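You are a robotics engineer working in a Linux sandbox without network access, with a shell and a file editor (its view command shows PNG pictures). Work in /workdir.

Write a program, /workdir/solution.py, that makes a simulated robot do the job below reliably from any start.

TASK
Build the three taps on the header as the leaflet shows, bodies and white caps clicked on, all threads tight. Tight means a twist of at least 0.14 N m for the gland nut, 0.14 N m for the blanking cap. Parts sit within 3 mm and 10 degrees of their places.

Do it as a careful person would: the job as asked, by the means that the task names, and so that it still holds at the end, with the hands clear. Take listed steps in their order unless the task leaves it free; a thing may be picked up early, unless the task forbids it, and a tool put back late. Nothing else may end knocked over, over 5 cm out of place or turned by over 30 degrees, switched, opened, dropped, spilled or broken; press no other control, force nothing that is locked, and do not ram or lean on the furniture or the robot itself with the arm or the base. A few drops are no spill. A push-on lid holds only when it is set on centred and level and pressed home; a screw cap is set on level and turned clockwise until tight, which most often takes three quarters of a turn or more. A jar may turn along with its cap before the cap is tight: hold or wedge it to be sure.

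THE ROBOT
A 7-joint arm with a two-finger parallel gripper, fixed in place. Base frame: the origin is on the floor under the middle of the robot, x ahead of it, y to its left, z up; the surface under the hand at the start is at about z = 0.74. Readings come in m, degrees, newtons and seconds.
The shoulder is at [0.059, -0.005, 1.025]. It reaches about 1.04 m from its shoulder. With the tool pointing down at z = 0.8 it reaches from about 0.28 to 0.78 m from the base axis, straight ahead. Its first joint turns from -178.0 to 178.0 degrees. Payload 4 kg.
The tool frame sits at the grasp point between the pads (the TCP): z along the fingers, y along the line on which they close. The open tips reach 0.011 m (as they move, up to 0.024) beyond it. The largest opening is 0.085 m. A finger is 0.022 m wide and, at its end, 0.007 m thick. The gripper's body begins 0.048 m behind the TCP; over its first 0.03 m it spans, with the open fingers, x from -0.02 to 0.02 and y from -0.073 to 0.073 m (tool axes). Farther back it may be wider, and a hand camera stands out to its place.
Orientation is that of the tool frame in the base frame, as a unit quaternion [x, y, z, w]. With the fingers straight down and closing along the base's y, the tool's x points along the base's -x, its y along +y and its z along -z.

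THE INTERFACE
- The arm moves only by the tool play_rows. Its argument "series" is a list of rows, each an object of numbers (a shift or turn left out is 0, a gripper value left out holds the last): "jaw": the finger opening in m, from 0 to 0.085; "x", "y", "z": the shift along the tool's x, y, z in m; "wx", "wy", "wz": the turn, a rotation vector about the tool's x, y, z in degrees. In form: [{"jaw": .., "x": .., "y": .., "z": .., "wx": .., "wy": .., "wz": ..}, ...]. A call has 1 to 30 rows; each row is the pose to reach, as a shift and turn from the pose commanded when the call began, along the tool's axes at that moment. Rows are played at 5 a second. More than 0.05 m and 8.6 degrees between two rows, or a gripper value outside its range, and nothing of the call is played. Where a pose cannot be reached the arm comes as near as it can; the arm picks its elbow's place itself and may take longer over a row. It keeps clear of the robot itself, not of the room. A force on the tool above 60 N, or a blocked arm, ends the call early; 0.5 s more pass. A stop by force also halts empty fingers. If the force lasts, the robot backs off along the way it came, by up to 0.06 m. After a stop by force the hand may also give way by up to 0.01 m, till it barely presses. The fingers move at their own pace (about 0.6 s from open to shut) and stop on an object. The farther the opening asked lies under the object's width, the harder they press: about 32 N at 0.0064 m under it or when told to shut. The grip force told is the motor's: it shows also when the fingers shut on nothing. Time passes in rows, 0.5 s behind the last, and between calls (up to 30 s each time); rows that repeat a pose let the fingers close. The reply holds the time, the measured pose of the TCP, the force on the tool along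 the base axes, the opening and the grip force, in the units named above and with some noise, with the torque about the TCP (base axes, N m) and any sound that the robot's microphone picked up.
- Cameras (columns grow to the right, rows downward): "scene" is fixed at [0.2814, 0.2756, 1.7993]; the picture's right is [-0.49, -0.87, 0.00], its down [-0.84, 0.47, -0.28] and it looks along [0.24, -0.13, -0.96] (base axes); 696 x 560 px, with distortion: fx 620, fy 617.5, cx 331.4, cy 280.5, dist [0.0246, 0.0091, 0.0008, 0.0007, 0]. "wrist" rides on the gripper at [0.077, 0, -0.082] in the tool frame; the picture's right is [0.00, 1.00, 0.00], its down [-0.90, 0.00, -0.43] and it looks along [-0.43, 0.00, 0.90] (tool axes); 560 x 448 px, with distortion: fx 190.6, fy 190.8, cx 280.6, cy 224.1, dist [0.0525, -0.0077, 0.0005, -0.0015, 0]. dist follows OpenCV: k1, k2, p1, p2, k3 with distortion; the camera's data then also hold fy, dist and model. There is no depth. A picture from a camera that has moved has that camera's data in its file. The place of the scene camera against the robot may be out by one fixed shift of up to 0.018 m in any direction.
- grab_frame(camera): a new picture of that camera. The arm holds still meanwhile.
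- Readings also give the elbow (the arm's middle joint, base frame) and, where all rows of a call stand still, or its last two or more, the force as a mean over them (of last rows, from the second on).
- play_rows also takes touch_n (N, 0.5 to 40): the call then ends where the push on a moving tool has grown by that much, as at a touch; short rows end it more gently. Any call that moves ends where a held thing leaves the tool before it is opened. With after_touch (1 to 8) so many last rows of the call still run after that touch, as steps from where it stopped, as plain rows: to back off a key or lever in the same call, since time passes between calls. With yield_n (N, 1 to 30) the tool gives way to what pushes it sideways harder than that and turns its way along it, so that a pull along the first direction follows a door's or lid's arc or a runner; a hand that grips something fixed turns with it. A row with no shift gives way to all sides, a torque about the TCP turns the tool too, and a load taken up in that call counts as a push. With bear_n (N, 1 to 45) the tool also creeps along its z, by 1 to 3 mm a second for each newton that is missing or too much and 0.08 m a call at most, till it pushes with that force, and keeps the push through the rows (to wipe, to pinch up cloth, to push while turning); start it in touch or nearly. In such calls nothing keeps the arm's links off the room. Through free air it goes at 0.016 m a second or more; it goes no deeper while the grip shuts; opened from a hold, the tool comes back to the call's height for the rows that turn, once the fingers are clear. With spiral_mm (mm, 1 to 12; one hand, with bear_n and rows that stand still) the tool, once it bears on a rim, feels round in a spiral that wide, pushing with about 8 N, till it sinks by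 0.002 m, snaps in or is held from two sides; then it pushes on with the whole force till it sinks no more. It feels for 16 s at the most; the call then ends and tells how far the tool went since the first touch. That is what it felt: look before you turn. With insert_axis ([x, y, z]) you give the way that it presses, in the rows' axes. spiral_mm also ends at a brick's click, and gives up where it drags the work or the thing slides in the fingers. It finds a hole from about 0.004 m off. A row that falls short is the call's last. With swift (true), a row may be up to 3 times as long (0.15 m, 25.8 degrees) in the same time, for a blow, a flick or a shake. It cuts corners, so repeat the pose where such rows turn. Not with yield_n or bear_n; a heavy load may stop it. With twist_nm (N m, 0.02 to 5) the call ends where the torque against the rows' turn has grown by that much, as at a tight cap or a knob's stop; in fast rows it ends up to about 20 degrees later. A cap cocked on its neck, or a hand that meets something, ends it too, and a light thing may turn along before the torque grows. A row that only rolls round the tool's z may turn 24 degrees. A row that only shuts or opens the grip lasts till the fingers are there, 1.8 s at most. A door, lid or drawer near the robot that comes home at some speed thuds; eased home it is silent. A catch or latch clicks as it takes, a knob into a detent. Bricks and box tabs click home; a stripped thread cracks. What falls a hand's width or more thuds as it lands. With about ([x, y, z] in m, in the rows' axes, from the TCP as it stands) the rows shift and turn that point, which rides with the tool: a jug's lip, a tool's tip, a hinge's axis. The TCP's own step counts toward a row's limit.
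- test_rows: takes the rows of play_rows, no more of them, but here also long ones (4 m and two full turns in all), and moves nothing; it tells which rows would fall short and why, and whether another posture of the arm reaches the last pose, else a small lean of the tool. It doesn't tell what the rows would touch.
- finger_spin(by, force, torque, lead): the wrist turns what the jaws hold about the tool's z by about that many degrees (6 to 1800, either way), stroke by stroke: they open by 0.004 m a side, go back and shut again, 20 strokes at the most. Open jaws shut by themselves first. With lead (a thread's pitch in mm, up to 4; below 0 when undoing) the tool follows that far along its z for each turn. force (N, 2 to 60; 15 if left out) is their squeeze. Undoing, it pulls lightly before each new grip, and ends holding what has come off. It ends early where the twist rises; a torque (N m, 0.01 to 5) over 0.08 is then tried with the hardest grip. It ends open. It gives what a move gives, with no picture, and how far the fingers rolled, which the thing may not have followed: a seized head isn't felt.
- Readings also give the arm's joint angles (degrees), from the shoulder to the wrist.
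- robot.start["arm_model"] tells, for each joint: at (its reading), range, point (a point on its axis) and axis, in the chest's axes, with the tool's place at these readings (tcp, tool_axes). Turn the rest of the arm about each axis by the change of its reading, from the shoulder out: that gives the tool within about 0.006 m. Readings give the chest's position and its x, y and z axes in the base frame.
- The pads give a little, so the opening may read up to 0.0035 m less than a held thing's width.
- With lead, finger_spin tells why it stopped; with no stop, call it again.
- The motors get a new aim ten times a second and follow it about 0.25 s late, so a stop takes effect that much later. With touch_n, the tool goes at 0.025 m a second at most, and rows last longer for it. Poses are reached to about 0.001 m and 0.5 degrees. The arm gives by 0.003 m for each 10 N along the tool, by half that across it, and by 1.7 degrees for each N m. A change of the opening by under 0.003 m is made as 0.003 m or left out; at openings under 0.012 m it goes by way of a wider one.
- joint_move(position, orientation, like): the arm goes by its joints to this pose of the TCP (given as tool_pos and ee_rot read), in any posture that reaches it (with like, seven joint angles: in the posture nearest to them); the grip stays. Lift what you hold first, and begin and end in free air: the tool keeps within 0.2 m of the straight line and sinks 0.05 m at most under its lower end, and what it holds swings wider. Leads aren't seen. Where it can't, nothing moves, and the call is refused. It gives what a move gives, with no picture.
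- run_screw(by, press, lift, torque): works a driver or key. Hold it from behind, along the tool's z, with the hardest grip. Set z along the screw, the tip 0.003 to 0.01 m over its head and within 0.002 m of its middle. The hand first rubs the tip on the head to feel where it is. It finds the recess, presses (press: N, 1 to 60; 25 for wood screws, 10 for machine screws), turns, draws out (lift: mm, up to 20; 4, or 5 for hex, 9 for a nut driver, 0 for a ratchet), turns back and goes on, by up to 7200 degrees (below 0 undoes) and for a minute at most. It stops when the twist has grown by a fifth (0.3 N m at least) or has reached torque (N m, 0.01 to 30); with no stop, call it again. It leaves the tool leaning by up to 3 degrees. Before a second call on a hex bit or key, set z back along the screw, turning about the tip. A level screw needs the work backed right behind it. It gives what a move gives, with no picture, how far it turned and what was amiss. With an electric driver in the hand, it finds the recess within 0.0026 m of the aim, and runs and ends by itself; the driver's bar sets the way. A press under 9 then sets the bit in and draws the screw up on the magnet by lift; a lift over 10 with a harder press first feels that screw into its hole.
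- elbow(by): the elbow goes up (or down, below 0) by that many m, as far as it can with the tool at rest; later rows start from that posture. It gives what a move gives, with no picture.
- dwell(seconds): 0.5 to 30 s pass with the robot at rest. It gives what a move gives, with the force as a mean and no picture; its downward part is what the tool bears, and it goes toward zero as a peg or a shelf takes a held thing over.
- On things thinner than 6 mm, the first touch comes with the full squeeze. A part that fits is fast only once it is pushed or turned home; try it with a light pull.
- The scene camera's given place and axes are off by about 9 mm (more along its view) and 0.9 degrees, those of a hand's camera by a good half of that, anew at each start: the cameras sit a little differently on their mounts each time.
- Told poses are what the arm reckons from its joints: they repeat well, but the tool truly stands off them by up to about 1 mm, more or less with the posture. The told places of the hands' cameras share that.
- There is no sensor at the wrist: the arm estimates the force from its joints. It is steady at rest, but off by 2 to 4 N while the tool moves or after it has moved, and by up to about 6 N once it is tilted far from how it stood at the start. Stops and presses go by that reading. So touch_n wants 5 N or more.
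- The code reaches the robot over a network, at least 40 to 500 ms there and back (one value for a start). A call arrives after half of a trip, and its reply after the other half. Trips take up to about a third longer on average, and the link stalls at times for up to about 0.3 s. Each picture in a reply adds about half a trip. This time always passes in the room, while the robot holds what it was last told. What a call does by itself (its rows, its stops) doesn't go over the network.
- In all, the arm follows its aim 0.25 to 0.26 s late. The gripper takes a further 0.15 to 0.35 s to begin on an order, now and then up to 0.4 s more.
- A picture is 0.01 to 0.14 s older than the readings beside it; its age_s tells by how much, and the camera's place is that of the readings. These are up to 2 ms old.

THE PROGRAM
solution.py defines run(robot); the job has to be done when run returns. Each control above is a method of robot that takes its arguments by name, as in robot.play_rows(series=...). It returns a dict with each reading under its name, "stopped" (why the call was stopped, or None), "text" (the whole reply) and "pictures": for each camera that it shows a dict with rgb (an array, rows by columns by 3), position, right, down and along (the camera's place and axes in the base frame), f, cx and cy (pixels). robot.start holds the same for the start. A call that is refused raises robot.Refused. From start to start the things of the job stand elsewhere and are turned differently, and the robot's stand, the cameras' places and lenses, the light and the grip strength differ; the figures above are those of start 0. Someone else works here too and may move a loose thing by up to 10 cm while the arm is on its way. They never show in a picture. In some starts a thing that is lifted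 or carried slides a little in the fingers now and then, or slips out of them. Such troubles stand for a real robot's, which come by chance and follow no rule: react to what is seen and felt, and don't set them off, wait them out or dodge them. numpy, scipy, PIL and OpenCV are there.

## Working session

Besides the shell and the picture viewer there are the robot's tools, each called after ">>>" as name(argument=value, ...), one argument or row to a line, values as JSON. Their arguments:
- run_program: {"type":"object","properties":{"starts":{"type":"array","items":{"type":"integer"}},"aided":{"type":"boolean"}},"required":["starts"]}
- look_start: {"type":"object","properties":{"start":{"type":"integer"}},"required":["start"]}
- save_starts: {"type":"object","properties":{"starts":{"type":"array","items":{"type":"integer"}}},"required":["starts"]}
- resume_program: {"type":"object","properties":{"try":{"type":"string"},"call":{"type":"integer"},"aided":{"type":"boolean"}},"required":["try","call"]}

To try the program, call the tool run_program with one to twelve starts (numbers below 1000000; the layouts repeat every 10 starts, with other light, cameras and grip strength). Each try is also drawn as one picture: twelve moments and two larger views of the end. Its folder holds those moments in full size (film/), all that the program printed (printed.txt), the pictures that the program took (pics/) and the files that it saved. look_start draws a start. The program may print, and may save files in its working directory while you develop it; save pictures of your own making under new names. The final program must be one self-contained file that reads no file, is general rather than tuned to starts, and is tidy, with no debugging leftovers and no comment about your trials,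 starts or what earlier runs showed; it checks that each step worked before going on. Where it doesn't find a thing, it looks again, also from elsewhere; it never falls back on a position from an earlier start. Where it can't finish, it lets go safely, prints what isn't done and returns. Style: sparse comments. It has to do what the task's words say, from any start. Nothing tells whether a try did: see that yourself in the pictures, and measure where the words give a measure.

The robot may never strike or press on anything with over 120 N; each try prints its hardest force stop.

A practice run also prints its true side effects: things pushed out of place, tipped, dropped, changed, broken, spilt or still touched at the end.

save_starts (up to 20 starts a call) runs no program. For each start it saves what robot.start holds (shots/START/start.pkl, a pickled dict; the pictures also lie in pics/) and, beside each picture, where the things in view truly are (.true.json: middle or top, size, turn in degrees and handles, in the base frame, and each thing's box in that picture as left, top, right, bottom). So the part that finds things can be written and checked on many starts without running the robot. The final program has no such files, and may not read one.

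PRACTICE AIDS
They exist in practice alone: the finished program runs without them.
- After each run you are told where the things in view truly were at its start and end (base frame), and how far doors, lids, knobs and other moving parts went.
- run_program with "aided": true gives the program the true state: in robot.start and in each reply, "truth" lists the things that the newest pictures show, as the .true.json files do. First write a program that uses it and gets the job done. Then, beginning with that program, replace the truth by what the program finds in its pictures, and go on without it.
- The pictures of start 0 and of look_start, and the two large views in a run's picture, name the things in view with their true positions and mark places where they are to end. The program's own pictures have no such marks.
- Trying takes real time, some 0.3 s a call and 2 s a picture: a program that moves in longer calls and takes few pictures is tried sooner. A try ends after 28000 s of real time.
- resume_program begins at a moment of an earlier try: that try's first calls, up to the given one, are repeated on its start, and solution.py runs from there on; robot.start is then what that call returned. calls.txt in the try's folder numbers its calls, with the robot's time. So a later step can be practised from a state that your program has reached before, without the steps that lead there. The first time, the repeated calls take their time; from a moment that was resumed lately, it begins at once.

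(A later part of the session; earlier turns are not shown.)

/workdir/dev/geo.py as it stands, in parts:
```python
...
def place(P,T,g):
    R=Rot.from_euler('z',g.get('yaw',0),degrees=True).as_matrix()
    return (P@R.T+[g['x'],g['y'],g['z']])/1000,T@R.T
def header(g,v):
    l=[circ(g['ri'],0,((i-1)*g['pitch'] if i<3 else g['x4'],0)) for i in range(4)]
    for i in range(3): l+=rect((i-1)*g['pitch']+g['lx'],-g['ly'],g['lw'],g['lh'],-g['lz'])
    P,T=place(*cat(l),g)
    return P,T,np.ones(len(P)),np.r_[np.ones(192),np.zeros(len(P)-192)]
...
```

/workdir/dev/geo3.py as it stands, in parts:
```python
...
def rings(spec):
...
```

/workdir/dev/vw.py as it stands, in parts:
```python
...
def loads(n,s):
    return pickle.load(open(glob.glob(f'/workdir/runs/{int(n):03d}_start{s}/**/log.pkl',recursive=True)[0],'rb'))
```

View /workdir/v/a.png

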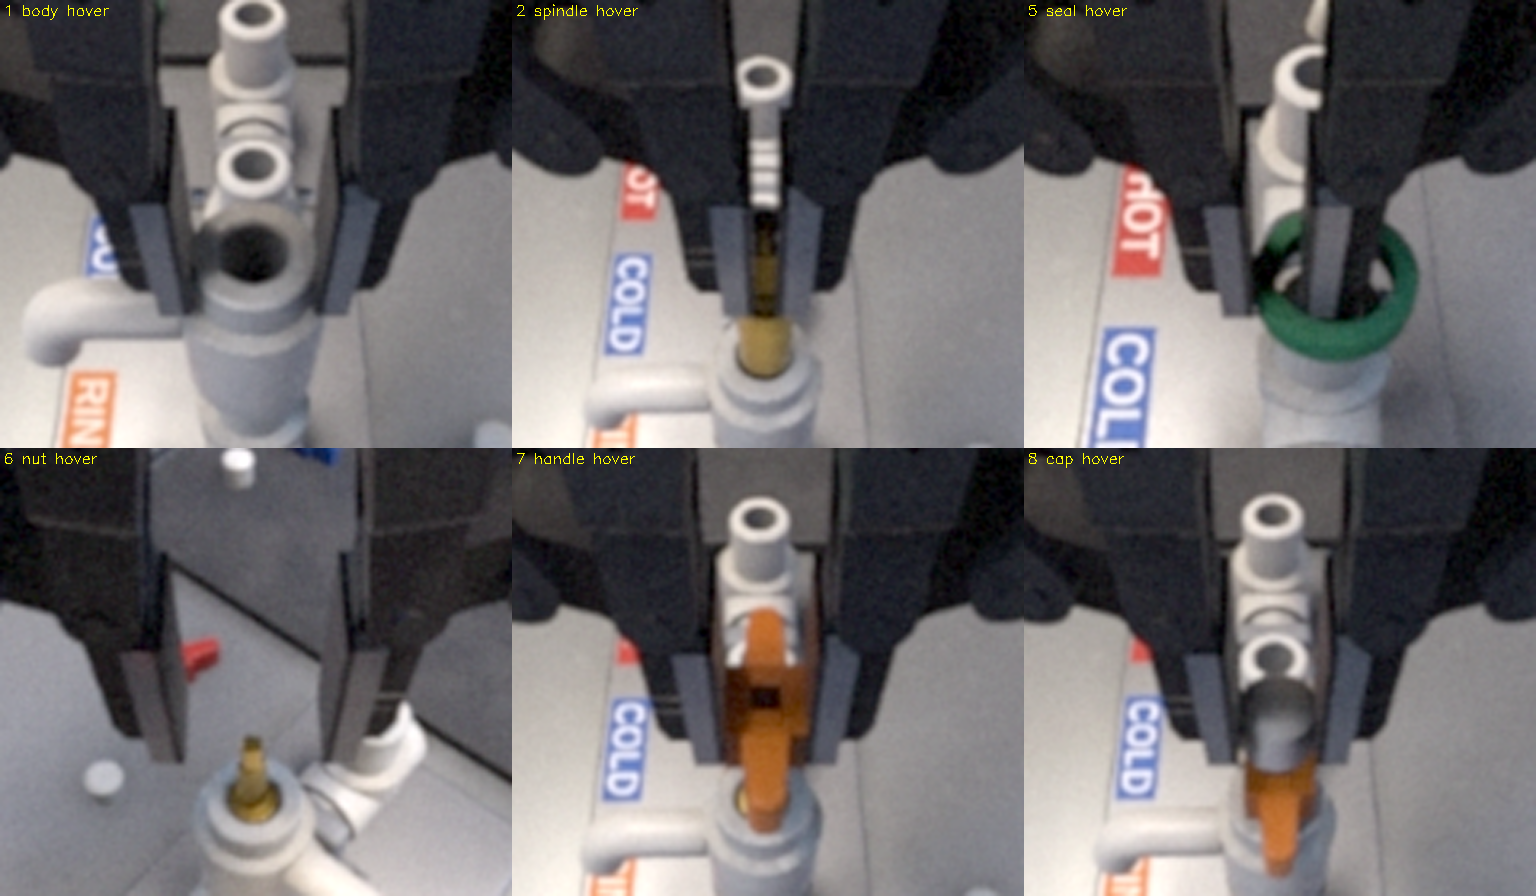

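View /workdir/v/b.png

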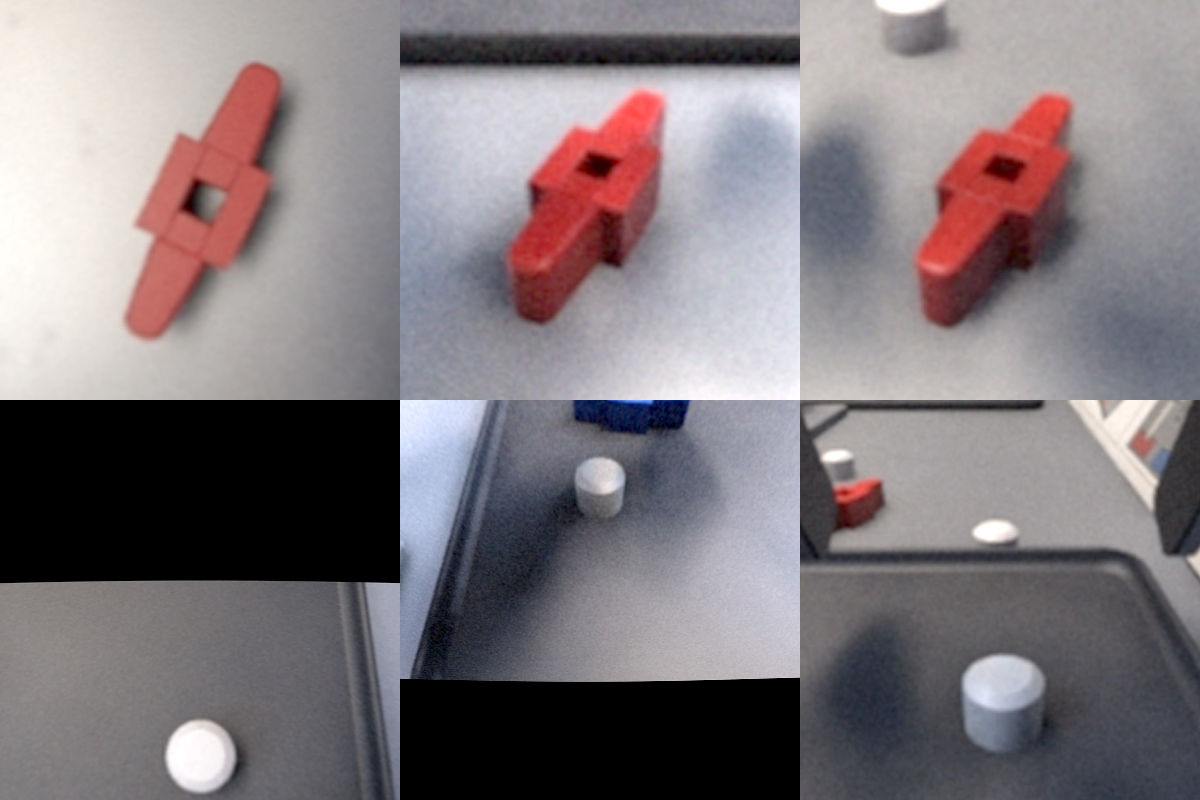

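```bash
mkdir -p /workdir/src; cd /workdir/src; ls ../runs/012_start20 ../runs/005_start1/pics | head -30; ls ../runs/005_start1/pics | wc -l; df -h /workdir | tail -1
cat > a_vision.py <<'EOF'
"""Builds the three taps on the header. Lengths are in mm and angles in degrees."""
from dataclasses import dataclass
from functools import cached_property

import cv2
import numpy as np
from numpy.linalg import inv, norm
from scipy.spatial.transform import Rotation

TABLE = 740.0
BENCH = np.array([[330.0, -660.0], [880.0, 740.0]])


class Trouble(Exception):
    """A step did not work, and may be tried again."""


# ---------------------------------------------------------------- geometry

def frame(at=(0, 0, 0), yaw=0.0, pitch=0.0, roll=0.0):
    pose = np.eye(4)
    pose[:3, :3] = Rotation.from_euler('ZYX', [yaw, pitch, roll], degrees=True).as_matrix()
    pose[:3, 3] = at
    return pose


def hand(at, heading, lean=0.0, side=0.0):
    """Fingers down, camera towards the heading; with a lean the fingers point that way too."""
    return frame(at, heading, -lean, 180 + side)


def nudge(six):
    pose = frame(six[:3])
    pose[:3, :3] = Rotation.from_rotvec(six[3:], degrees=True).as_matrix()
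    return pose


def raised(pose, by):
    return frame((0, 0, by)) @ pose


def moved(pose, points):
    return np.asarray(points, float) @ pose[:3, :3].T + pose[:3, 3]


def unit(v):
    return v / (norm(v, axis=-1, keepdims=True) + 1e-12)


def bearing(v):
    return np.degrees(np.arctan2(v[1], v[0]))


def wrap(angle, period=360):
    return (angle + period / 2) % period - period / 2


def ring(radius, z, n=32):
    a = np.arange(n) * 2 * np.pi / n
    return np.c_[radius * np.cos(a), radius * np.sin(a), np.full(n, z)]


def oblong(x, y, z):
    return np.array([[-x, -y, z], [x, -y, z], [x, y, z], [-x, y, z]], float)


def drum(radius, low, high):
    return ring(radius, low), ring(radius, high)


def rod(radius, a, b):
    way = np.subtract(b, a)
    pose = frame(a, pitch=bearing(way[[2, 0]]))
    return tuple(moved(pose, loop) for loop in drum(radius, 0, norm(way)))


class Solid:
    """Convex blocks, each between two anticlockwise loops, and flat marks (holes, labels) on them."""

    def __init__(self, blocks, marks=()):
        self.blocks, self.marks = list(blocks), list(marks)
        self.planes, edges = [], []
        for low, high in self.blocks:
            side = unit(np.cross(np.roll(low, -1, 0) - low, high - low))
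            under, over = -self.normal(low), self.normal(high)
            normals = np.vstack([side, under, over])
            self.planes.append((normals, (normals * np.vstack([low, low[0], high[0]])).sum(1)))
            edges += zip(low, np.roll(low, -1, 0), side, [under] * len(low))
            edges += zip(high, np.roll(high, -1, 0), side, [over] * len(low))
            edges += zip(low, high, side, np.roll(side, 1, 0))
        for loop in self.marks:
            up = [self.normal(loop)] * len(loop)
            edges += zip(loop, np.roll(loop, -1, 0), up, up)
        samples = []
        for a, b, left, right in edges:
            n = max(1, round(norm(b - a) / 1.5))
            samples += [(a + (b - a) * (i + 0.5) / n, unit(b - a), left, right) for i in range(n)]
        self.points, self.tangents, self.left, self.right = np.array(samples).transpose(1, 0, 2)
        bend = (self.left * self.right).sum(1)
        self.smooth = (bend > 0.6) & (bend < 0.9999)

    @staticmethod
    def normal(loop):
        return unit(np.cross(loop, np.roll(loop, -1, 0)).sum(0))

    def joined(self, other, pose):
        blocks = [(moved(pose, low), moved(pose, high)) for low, high in other.blocks]
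        return Solid(self.blocks + blocks, self.marks + [moved(pose, loop) for loop in other.marks])

    def hides(self, points, eye):
        hidden = np.zeros(len(points), bool)
        for normals, offsets in self.planes:
            rate = (eye - points) @ normals.T + 1e-9
            meet = (offsets - 0.1 - points @ normals.T) / rate
            hidden |= np.where(rate < 0, meet, 0).max(1, initial=0) < np.where(rate > 0, meet, 1).min(1)
        return hidden

    def outline(self, eye):
        """The edge points that show from the eye, and their tangents."""
        left = ((eye - self.points) * self.left).sum(1) > 0
        right = ((eye - self.points) * self.right).sum(1) > 0
        shown = np.flatnonzero(np.where(self.smooth, left != right, left | right))
        shown = shown[~self.hides(self.points[shown], eye)]
        return self.points[shown], self.tangents[shown]


# ---------------------------------------------------------------- the parts

@dataclass(frozen=True, eq=False)
class Kind:
    name: str
    solid: Solid
    height: float
    width: float  # where it is gripped
    tips: float  # height of the fingertips over its foot
    period: float  # turn after which it looks the same; 0 if round
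    hue: float | None
    rings: tuple  # radii of the round edges of its top
    skin: np.ndarray  # points that show its colour


def handle_kind(colour, hue):
    wing = [(8.5, -4.6), (22.5, -3.2), (24.3, -2.2), (25, 0), (24.3, 2.2), (22.5, 3.2), (8.5, 4.6)]
    wings = np.c_[np.vstack([wing, np.negative(wing)]), np.zeros(14)]
    solid = Solid([(oblong(8.5, 8.5, 0), oblong(8.5, 8.5, 14)), (wings, wings + (0, 0, 13.5))],
                  [oblong(3.1, 3.1, 14)])
    skin = np.array([(s * x, 0, 13) for s in (-1, 1) for x in range(6, 23, 2)])
    return Kind(colour + ' handle', solid, 14, 17, 3, 180, hue, (), skin)


SEAL = Kind('seal', Solid([drum(18, 0, 8)], [ring(12.9, 8)]), 8, 11, 4, 0, 142, (18, 12.9), ring(15.5, 7))
BODY = Kind('body', Solid([drum(17.5, 0, 38), drum(13.5, 38, 50), rod(7.5, (0, 0, 24), (46, 0, 24)),
                           rod(7.5, (49, 0, 23), (53, 0, 5))], [ring(7.4, 50)]),
            50, 27, 39, 360, None, (13.5, 7.4), ring(10.4, 50))
SPINDLE = Kind('spindle', Solid([drum(7, 0, 30), drum(3.75, 30, 33), drum(2.4, 47, 57),
                                 (oblong(2.75, 2.75, 33), oblong(2.75, 2.75, 47))]),
               57, 5.5, 34.5, 90, 42, (), np.array([(0, 0, z) for z in range(18, 55, 2)]))
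NUT = Kind('gland nut', Solid([drum(18.2, 0, 16)], [ring(4.27, 16)]),
           16, 36, 3, 0, None, (18.2, 4.27), ring(11, 16))
CAP = Kind('white cap', Solid([drum(8.6, 0, 12), (ring(8.6, 12), ring(6.5, 14))]),
           14, 17, 3, 0, None, (8.4,), ring(4, 14))
BLANK = Kind('blanking cap', Solid([drum(17.7, 0, 22)]), 22, 35.5, 10, 0, 44, (17.7,), ring(11, 22))
HANDLES = [handle_kind('red', 0), handle_kind('blue', 222), handle_kind('orange', 22)]

OUTLETS = np.array([(x, 0, 0) for x in (-76, 0, 76, 144)], float)
OUTLET_HEIGHT = 70
LABELS = OUTLETS[:3] + (0, -62, -59.5)
HEADER = Solid([tuple(loop + at for loop in drum(12.5, -24, -1)) for at in OUTLETS],
               [ring(7.75, 0) + at for at in OUTLETS] + [oblong(27.75, 8.8, 0) + at for at in LABELS])


# ---------------------------------------------------------------- seeing

def tip(opening):
    """How far the fingertips stand beyond the TCP."""
    return 11 + 57.15 * (np.sqrt(1 - (opening / 114.3 - 0.103) ** 2) - 0.767)


class View:
    """A picture of the wrist camera, with the tool pose that it was taken at."""

    def __init__(self, picture, tool, opening, mount):
        rgb = cv2.GaussianBlur(picture['rgb'].astype(np.float32), (0, 0), 0.6)
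        lit = rgb[rgb.sum(2) >= np.median(rgb.sum(2))] + 1
        self.rgb = rgb / np.median(lit / lit.mean(1, keepdims=True), 0)
        self.focal = np.array([picture['f'], picture.get('fy', picture['f'])])
        self.centre = np.array([picture['cx'], picture['cy']])
        self.dist = picture.get('dist', np.zeros(5))
        self.tool, self.opening, self.mount = tool, opening, mount

    @property
    def camera(self):
        return self.tool @ self.mount

    def pixels(self, points, camera=None):
        local = moved(inv(self.camera if camera is None else camera), points)
        x, y = (local[..., i] / np.maximum(local[..., 2], 1) for i in (0, 1))
        k1, k2, p1, p2, k3 = self.dist
        r2 = np.minimum(x * x + y * y, 5)
        gain = 1 + r2 * (k1 + r2 * (k2 + r2 * k3)) + 2 * p1 * y.clip(-3, 3) + 2 * p2 * x.clip(-3, 3)
        return np.stack([x * gain + p2 * r2, y * gain + p1 * r2], -1) * self.focal + self.centre

    @staticmethod
    def sample(image, uv, how=cv2.INTER_LINEAR):
        flat = uv.astype(np.float32).reshape(len(uv), -1, 2)
        return cv2.remap(image, flat, None, how).reshape(uv.shape[:-1] + image.shape[2:])

    def clear(self):
        """1 where the gripper does not hide the room."""
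        y, z = self.opening / 2, tip(self.opening)
        pieces = ([(11.5, y - 0.5, z + 0.5), (11.5, y + 8, z + 0.5), (11.5, y - 0.5, z - 39), (11, y + 20, z - 39),
                   (9, y + 15, z - 5)],
                  [(20, y + 2, z - 37), (20, y + 22, z - 35), (15, y + 42, z - 38), (20, 3, -75), (22, 85, -70)],
                  [(20, -1, -46), (20, 80, -46), (60, -1, -70), (60, 80, -70)])
        mask = np.zeros(self.rgb.shape[:2], np.float32)
        mask[4:-4, 4:-4] = 1
        for piece in pieces:
            for side in (-1, 1):
                corners = np.vstack([np.multiply(piece, (s, side, 1)) for s in (-1, 1)])
                cv2.fillConvexPoly(mask, cv2.convexHull(np.int32(self.pixels(corners, self.mount).round())), 0)
        return mask

    @cached_property
    def grain(self):
        return float(np.median(norm(self.rgb[:240, 2:] - self.rgb[:240, :-2], axis=2))) / 2

    @cached_property
    def edges(self):
        return edge_field(self.rgb, self.grain)

    def outline(self, solid, pose):
        """Edge points of the solid in its own frame, their pixels, and the edges' normals there."""
        points, tangents = solid.outline(moved(inv(pose), self.camera[:3, 3]))
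        uv = self.pixels(moved(pose, points))
        along = unit(self.pixels(moved(pose, points + 0.1 * tangents)) - uv)
        shown = self.sample(self.clear(), uv) > 0.99
        return points[shown], uv[shown], along[shown, ::-1] * (-1, 1)

    def nearest_edges(self, uv, across, reach):
        steps = np.arange(-reach - 1, reach + 1.01, 0.25)
        line = uv[:, None] + across[:, None] * steps[:, None]
        along = across[:, None, ::-1] * (-1, 1)
        profile = sum(self.sample(self.rgb, line + k * along, cv2.INTER_CUBIC) for k in (-1, 0, 1)) / 3
        slope = norm(profile[:, 4:] - profile[:, :-4], axis=2)
        before, here, after, steps = slope[:, :-2], slope[:, 1:-1], slope[:, 2:], steps[3:-3]
        merit = here * (here >= before) * (here > after) * np.exp(-0.5 * (steps / reach) ** 2)
        best = np.arange(len(uv)), merit.argmax(1)
        fine = 0.125 * (before - after)[best] / np.minimum((before + after - 2 * here)[best], -1e-6)
        weight = np.clip((merit[best] / self.grain - 1.5) / 5, 0, 1)
        return uv + across * (steps[best[1]] + fine.clip(-0.25, 0.25))[:, None], weight


def edge_field(rgb, grain):
    """Edge direction as a doubled angle, with a length near 1 on any edge that is clear of the grain."""
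    gy, gx = np.gradient(rgb, axis=(0, 1))
    xx, yy, xy = (gx * gx).sum(2), (gy * gy).sum(2), (gx * gy).sum(2)
    power = xx + yy
    scale = (power + cv2.dilate(power, np.ones((3, 3)))) / 2 + (2 * grain + 0.02 * rgb.mean(2)) ** 2
    return np.dstack([xx - yy, 2 * xy]) / scale[..., None]


def hue_of(rgb):
    r, g, b = np.moveaxis(rgb, -1, 0)
    return np.degrees(np.arctan2(np.sqrt(3) * (g - b), 2 * r - g - b))


def colour_match(rgb, hue):
    vivid = np.clip((np.ptp(rgb, axis=-1) / (rgb.max(-1) + 20) - 0.15) / 0.2, 0, 1)
    if hue is None:
        return 1 - vivid ** 2
    return vivid * np.exp(-(wrap(hue_of(rgb) - hue) / (12 if hue < 60 else 28)) ** 4)


def support(view, solid, pose):
    """How well the picture's edges bear out the solid at this pose, and on how many points."""
    _, uv, across = view.outline(solid, pose)
    if len(uv) < 10:
        return 0.0, 0
    doubled = np.c_[across[:, 0] ** 2 - across[:, 1] ** 2, 2 * across.prod(1)]
    return float((view.sample(view.edges, uv) * doubled).sum(1).mean()), len(uv)


def mean_support(views, solid, pose):
    values, counts = np.array([support(view, solid, pose) for view in views]).T
    return values @ counts / (counts.sum() + 1)


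def adjust(matches, pose, slack, scale, about=None, mount_slack=None, x=None):
    """Robust least squares for a pose, and for the camera's mount if that has slack."""
    about = pose if about is None else about
    rest = inv(about) @ pose
    slack = np.r_[slack, [] if mount_slack is None else mount_slack]
    x = np.zeros(len(slack)) if x is None else x
    weights = np.concatenate([match[4] for match in matches])

    def misses(x):
        placed = about @ nudge(x[:6]) @ rest
        shift = nudge(x[6:]) if len(x) > 6 else np.eye(4)
        return np.concatenate([((view.pixels(moved(placed, points), view.camera @ shift) - uv) * across).sum(1)
                               for view, points, uv, across, _ in matches])

    miss = misses(x)
    slopes = np.array([(misses(x + step) - miss) / 0.001 for step in 0.001 * np.eye(len(x))])
    for _ in range(6):
        weighted = slopes * weights / (1 + (miss / scale) ** 2)
        x = x - np.linalg.solve(weighted @ slopes.T + np.diag(slack ** -2.0), weighted @ miss + x / slack ** 2)
        miss = misses(x)
    return x


def edge_matches(views, solid, pose, reach):
    matches = []
    for view in views:
        points, uv, across = view.outline(solid, pose)
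        if len(uv):
            found, weight = view.nearest_edges(uv, across, reach)
            matches.append((view, points, found, across, weight))
    return matches


def fit(views, solid, pose, slack, reaches=(4, 2.5, 1.5, 1.5), about=None):
    """Draws the solid onto the edges in the views; slack is its freedom along and about the axes of `about`."""
    about = pose if about is None else about
    x, fitted = None, pose
    for reach in reaches:
        matches = edge_matches(views, solid, fitted, reach)
        if matches:
            x = adjust(matches, pose, slack, reach / 3, about, x=x)
            fitted = about @ nudge(x) @ inv(about) @ pose
    return fitted


def plane(low, high, z, step):
    x, y = np.meshgrid(np.arange(low[0], high[0], step), np.arange(low[1], high[1], step))
    return np.dstack([x, y, np.full(x.shape, z)])


def overlay(views, points, measure, margin):
    """Mean of measure(rgb, view) on a level grid over the views, the steep ones counting most."""
    total, weights = 0, 1e-3
    for view in views:
        uv = view.pixels(points)
        weight = cv2.erode(view.sample(view.clear(), uv), np.ones((margin, margin)))
        if weight.any():
            weight = weight * unit(view.camera[:3, 3] - points)[..., 2] ** 4
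            total, weights = total + weight * measure(view.sample(view.rgb, uv), view), weights + weight
    return np.float32(total / weights + np.zeros(points.shape[:2]))


def ring_response(rgb, grain, radii):
    n = int(max(radii)) + 2
    y, x = np.mgrid[-n:n + 1, -n:n + 1]
    r2 = x * x + y * y + 1e-6
    bands = [np.exp(-((np.sqrt(r2) - radius) / 0.7) ** 2) for radius in radii]
    band = np.mean([b / b.sum() for b in bands], 0)
    field = edge_field(rgb, grain)
    return (cv2.filter2D(field[..., 0], -1, band * (x * x - y * y) / r2)
            + cv2.filter2D(field[..., 1], -1, band * 2 * x * y / r2))


def peaks(response, spacing, count):
    rows, columns = np.nonzero((response == cv2.dilate(response, np.ones((spacing, spacing)))) & (response > 0.1))
    order = np.argsort(-response[rows, columns])[:count]
    return rows[order], columns[order]


def find_header(views):
    """A rough pose from the three labels and the four bores, and how well they match."""
    step = 2
    tops, plate = (plane(*BENCH, TABLE + OUTLET_HEIGHT + z, step) for z in (0, LABELS[0, 2]))
    bores = overlay(views, tops, lambda rgb, view: cv2.dilate(
        ring_response(rgb, view.grain, (7.75 / step, 12.5 / step)), np.ones((7, 7))), 21)
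    clues = [(cv2.blur(bores, (5, 5)), at) for at in OUTLETS]
    for kind, at in zip(HANDLES, LABELS):
        clues.append((cv2.blur(overlay(views, plate, lambda rgb, _: colour_match(rgb, kind.hue), 21), (9, 9)), at))
    best = 0, np.eye(4)
    for yaw in range(-180, 180, 2):
        turn = frame(yaw=yaw)
        score = sum(np.roll(clue, -np.int32((moved(turn, at) / step).round())[1::-1], (0, 1)) for clue, at in clues)
        if score.max() / len(clues) > best[0]:
            best = score.max() / len(clues), frame(tops.reshape(-1, 3)[score.argmax()], yaw)
    return best


def landmark_matches(views, header):
    """The bores and labels, each sought on its own near where it should show."""
    patch = plane((-55, -40), (56, 41), 0, 1)
    radius = norm(patch[26:-26, 41:-41], axis=2)
    bore = np.float32((radius < 12) - 1.8 * (radius < 7.75))
    label = np.pad(np.ones((17, 55), np.float32), 6)
    marks = [(at, bore, None) for at in OUTLETS] + [(at, label, kind.hue) for at, kind in zip(LABELS, HANDLES)]
    matches = []
    for view in views:
        clear = view.clear()
        for at, template, hue in marks:
            uv = view.pixels(moved(header, patch + at))
            rgb = view.sample(view.rgb, uv)
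            image = rgb.mean(2) if hue is None else colour_match(rgb, hue)
            score = cv2.matchTemplate(np.float32(image), template, cv2.TM_CCOEFF_NORMED)
            _, top, _, (column, row) = cv2.minMaxLoc(score)
            rows, columns = template.shape
            if top > 0.6 and view.sample(clear, uv[row:row + rows, column:column + columns]).min() > 0:
                found = uv[row + rows // 2, column + columns // 2]
                matches.append((view, np.array([at, at]), found, np.eye(2), np.ones(2)))
    return matches


def calibrate(views, header, mount):
    """Finds the header and corrects the camera's mount, which all views share, in place."""
    for reach in (12, 6, 3, 2, 1.5, 1.5, 1.5):
        matches = landmark_matches(views, header) if reach > 3 else edge_matches(views, HEADER, header, reach)
        if len(matches) < 3:
            raise Trouble('the header does not show')
        x = adjust(matches, header, (20, 20, 2, 0.001, 0.001, 5), reach / 3, mount_slack=(8, 8, 8, 1, 1, 1))
        header, mount[:] = header @ nudge(x[:6]), mount @ nudge(x[6:])
    return header


def likeness(views, kind, pose):
    """0 to 1: how much the views look like this part at this pose, by its edges and its colour."""
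    tints, lighter = [], []
    for view in views:
        uv = view.pixels(moved(pose, kind.skin))
        shown = view.sample(view.clear(), uv) > 0.99
        if shown.mean() > 0.5:
            rgb = view.sample(view.rgb, uv[shown])
            around = view.sample(view.rgb, view.pixels(pose[:3, 3] + ring(kind.width / 2 + 14, 0)))
            tints.append(colour_match(rgb, kind.hue).mean())
            lighter.append(np.median(rgb) / (np.median(around) + 1))
    if not tints:
        return 0.0
    white = np.clip((max(lighter) - 1) / 0.25, 0, 1) if kind is CAP else 1
    return mean_support(views, kind.solid, pose) * min(1, 1.5 * np.mean(tints)) * white


def locate(views, kind, at):
    """The pose of a part that stands within a few mm of this place."""
    views = sorted(views, key=lambda view: norm(view.camera[:3, 3] - at))
    views = [view for view in views if support(view, kind.solid, frame(at))[1]][:3]
    if not views:
        return 0.0, frame(at)
    slack = (5, 5, 2, 0.01, 0.01, 10 if kind.period else 0.01)
    best = 0.0, frame(at)
    for _ in range(2):
        poses = [frame(best[1][:3, 3], yaw) for yaw in range(0, int(kind.period) or 1, 6)]
        pose = fit(views, kind.solid, max(poses, key=lambda pose: mean_support(views, kind.solid, pose)), slack)
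        best = max(best, (likeness(views, kind, pose), pose), key=lambda found: found[0])
    return best


def find(views, kind, area=BENCH, count=8):
    """Standing parts of a kind, as (likeness, pose), the best first."""
    step = 1.25
    top = kind.skin[:, 2].mean()
    points = plane(*area, TABLE + 2 + top, step)

    def measure(rgb, view):
        if not kind.rings:
            return cv2.GaussianBlur(colour_match(rgb, kind.hue), (0, 0), (9 if kind in HANDLES else 4) / step)
        tint = cv2.GaussianBlur(colour_match(rgb, kind.hue), (0, 0), 0.7 * kind.rings[0] / step)
        tint = np.minimum(5 * tint, 1) if kind.hue else tint
        return tint * ring_response(rgb, view.grain, np.divide(kind.rings, step))

    places = points[peaks(overlay(views, points, measure, 15), 15, count)] - (0, 0, top)
    found = []
    for score, pose in sorted((locate(views, kind, at) for at in places), key=lambda found: -found[0]):
        if all(norm(pose[:2, 3] - other[:2, 3]) > 15 for _, other in found):
            found.append((score, pose))
    return found
EOF
cat > ../dev/t1.py <<'EOF'
import sys,time; sys.path.insert(0,'/workdir/src')
from a_vision import *
from vw import loads,grid,bright
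np.set_printoptions(precision=1,suppress=True,linewidth=200)
def M0():
    M=np.eye(4); M[:3,:3]=[[0,-.90277,-.43012],[1,0,0],[0,-.43012,.90277]]; M[:3,3]=(77,0,-82); return M
def mk(p,M):
    T=np.eye(4); T[:3,:3]=p['R']; T[:3,3]=p['p']*1000
    return View(p,T,p['opening']*1000,M)
if __name__=='__main__':
  for s in map(int,sys.argv[1:]):
    M=M0(); vs=[mk(p,M) for p in loads(12,s)[:6]]; t=time.time()
    sc,H=find_header(vs); H0=H; H=calibrate(vs,H,M)
    print('==',s,round(sc,2),H0[:3,3],H[:3,3],round(bearing(H[:2,0]),1),(inv(M0())@M)[:3,3],round(mean_support(vs,HEADER,H),2),'grain',round(vs[2].grain,2),round(time.time()-t,1))
    for k in [SEAL,BODY,SPINDLE,NUT,CAP,BLANK]+HANDLES:
        t=time.time(); f=find(vs,k); n=5 if k.name[-6:] not in('handle','ng cap') else 2
        print(f'{k.name:14s}',' '.join(f'{a:.2f}({p[0,3]:.0f},{p[1,3]:.0f},{p[2,3]-740:.1f}'+(f',{bearing(p[:2,0]):.0f})' if k.period else ')') for a,p in f[:n]),round(time.time()-t,1))
EOF
cd ../dev; python t1.py 20 24 26
```

```text
../runs/005_start1/pics:
000_scene.json
000_scene.png
000_wrist.json
000_wrist.png
003_wrist.json
003_wrist.png
006_wrist.json
006_wrist.png
008_wrist.json
008_wrist.png
011_wrist.json
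011_wrist.png
014_wrist.json
014_wrist.png
017_wrist.json
017_wrist.png
019_wrist.json
019_wrist.png
022_wrist.json
022_wrist.png
024_wrist.json
024_wrist.png
029_wrist.json
029_wrist.png
031_wrist.json
031_wrist.png
034_wrist.json
034_wrist.png
039_wrist.json
114
/dev/vda        252G  1.8G   80G   3% /
== 20 0.5 [498. 162. 810.] [496.2 160.1 810.4] -11.5 [-0.3 -1.8  5.3] 0.63 grain 1.4 1.7
seal           0.79(521,480,5.2) 0.78(521,400,4.5) 0.76(521,320,4.6) 0.03(494,302,1.0) 1.7
body           0.61(723,347,4.7,-24) 0.57(608,327,4.7,76) 0.55(567,549,4.2,1) 0.09(539,447,3.6,158) 0.08(485,178,1.3,12) 4.9
spindle        0.32(516,-162,4.2,33) 0.31(516,-242,3.9,19) 0.25(516,-82,2.2,26) 0.06(684,399,5.7,49) 1.7
gland nut      0.74(790,-189,5.2) 0.70(792,6,0.3) 0.61(721,42,0.3) 0.43(521,320,-3.5) 0.39(521,480,-2.4) 1.5
white cap      0.74(646,-137,4.6) 0.72(574,-166,5.3) 0.65(714,-38,1.1) 0.47(554,566,5.9) 0.32(732,358,7.5) 1.4
blanking cap   0.78(690,409,5.2) 0.10(507,-239,-2.1) 1.7
red handle     0.57(783,-119,5.3,153) 0.07(423,113,-0.6,169) 1.3
blue handle    0.48(642,-203,5.3,22) 0.07(489,98,-2.4,4) 1.7
orange handle  0.54(702,-84,5.1,166) 0.15(561,83,-3.1,163) 1.6
== 24 0.62 [592.   2. 810.] [590.8  -3.7 811. ] -90.0 [ 5.5 -1.3  9.8] 0.65 grain 0.67 1.7
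seal           0.78(526,166,5.5) 0.77(525,326,5.3) 0.76(525,246,5.1) 0.04(500,148,2.8) 1.6
body           0.60(721,347,3.9,-148) 0.55(737,45,0.1,125) 0.52(621,245,4.3,-163) 0.18(585,-80,-0.7,79) 0.17(586,70,0.1,-103) 5.1
spindle        0.32(521,-316,4.0,84) 0.31(521,-235,4.5,65) 0.17(520,-396,-3.4,82) 0.02(712,206,1.7,87) 0.00(505,-335,2.0,0) 1.8
gland nut      0.76(791,-260,3.6) 0.64(728,-92,0.0) 0.63(735,-153,0.2) 0.33(524,327,5.8) 0.32(526,166,6.0) 1.7
white cap      0.79(755,-408,3.7) 0.78(660,-249,4.3) 0.78(742,-347,3.8) 0.37(730,360,7.0) 0.25(614,243,3.0) 1.5
blanking cap   0.76(715,206,4.1) 0.10(514,-228,2.3) 1.8
red handle     0.58(680,-403,4.4,74) 0.08(527,64,2.0,79) 1.3
blue handle    0.46(581,-329,4.5,94) 0.09(529,-18,-0.4,87) 1.5
orange handle  0.52(610,-407,4.2,115) 0.18(531,-80,3.2,90) 1.4
== 26 0.58 [628.  20. 810.] [632.7  28.3 809.4] -4.8 [-4.6 -3.2 -4.6] 0.66 grain 0.96 1.8
seal           0.78(505,264,3.5) 0.76(509,184,3.7) 0.76(500,344,4.2) 0.05(485,163,1.1) 1.8
body           0.59(719,182,3.4,-120) 0.57(604,213,4.1,74) 0.55(617,378,4.2,-16) 0.20(712,29,0.1,170) 0.14(549,42,2.2,3) 5.3
spindle        0.23(526,-302,-2.0,37) 0.20(525,-223,-2.2,48) 0.19(528,-378,3.3,71) 0.09(711,274,4.4,75) 1.7
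gland nut      0.79(641,-383,4.3) 0.79(669,-284,4.0) 0.77(585,-222,4.3) 0.43(500,344,-3.3) 0.35(510,184,3.6) 1.6
white cap      0.82(755,-216,4.2) 0.73(590,-312,4.1) 0.64(704,-136,-0.7) 0.37(609,369,-1.2) 0.34(726,194,4.7) 1.6
blanking cap   0.81(723,271,4.1) 0.13(515,-219,0.4) 1.9
red handle     0.57(756,-108,-1.0,115) 0.08(568,-29,0.5,9) 1.3
blue handle    0.54(738,-331,4.4,120) 0.09(616,-35,-0.5,11) 1.9
orange handle  0.53(645,-222,4.5,90) 0.18(697,-41,-2.0,156) 1.5
```

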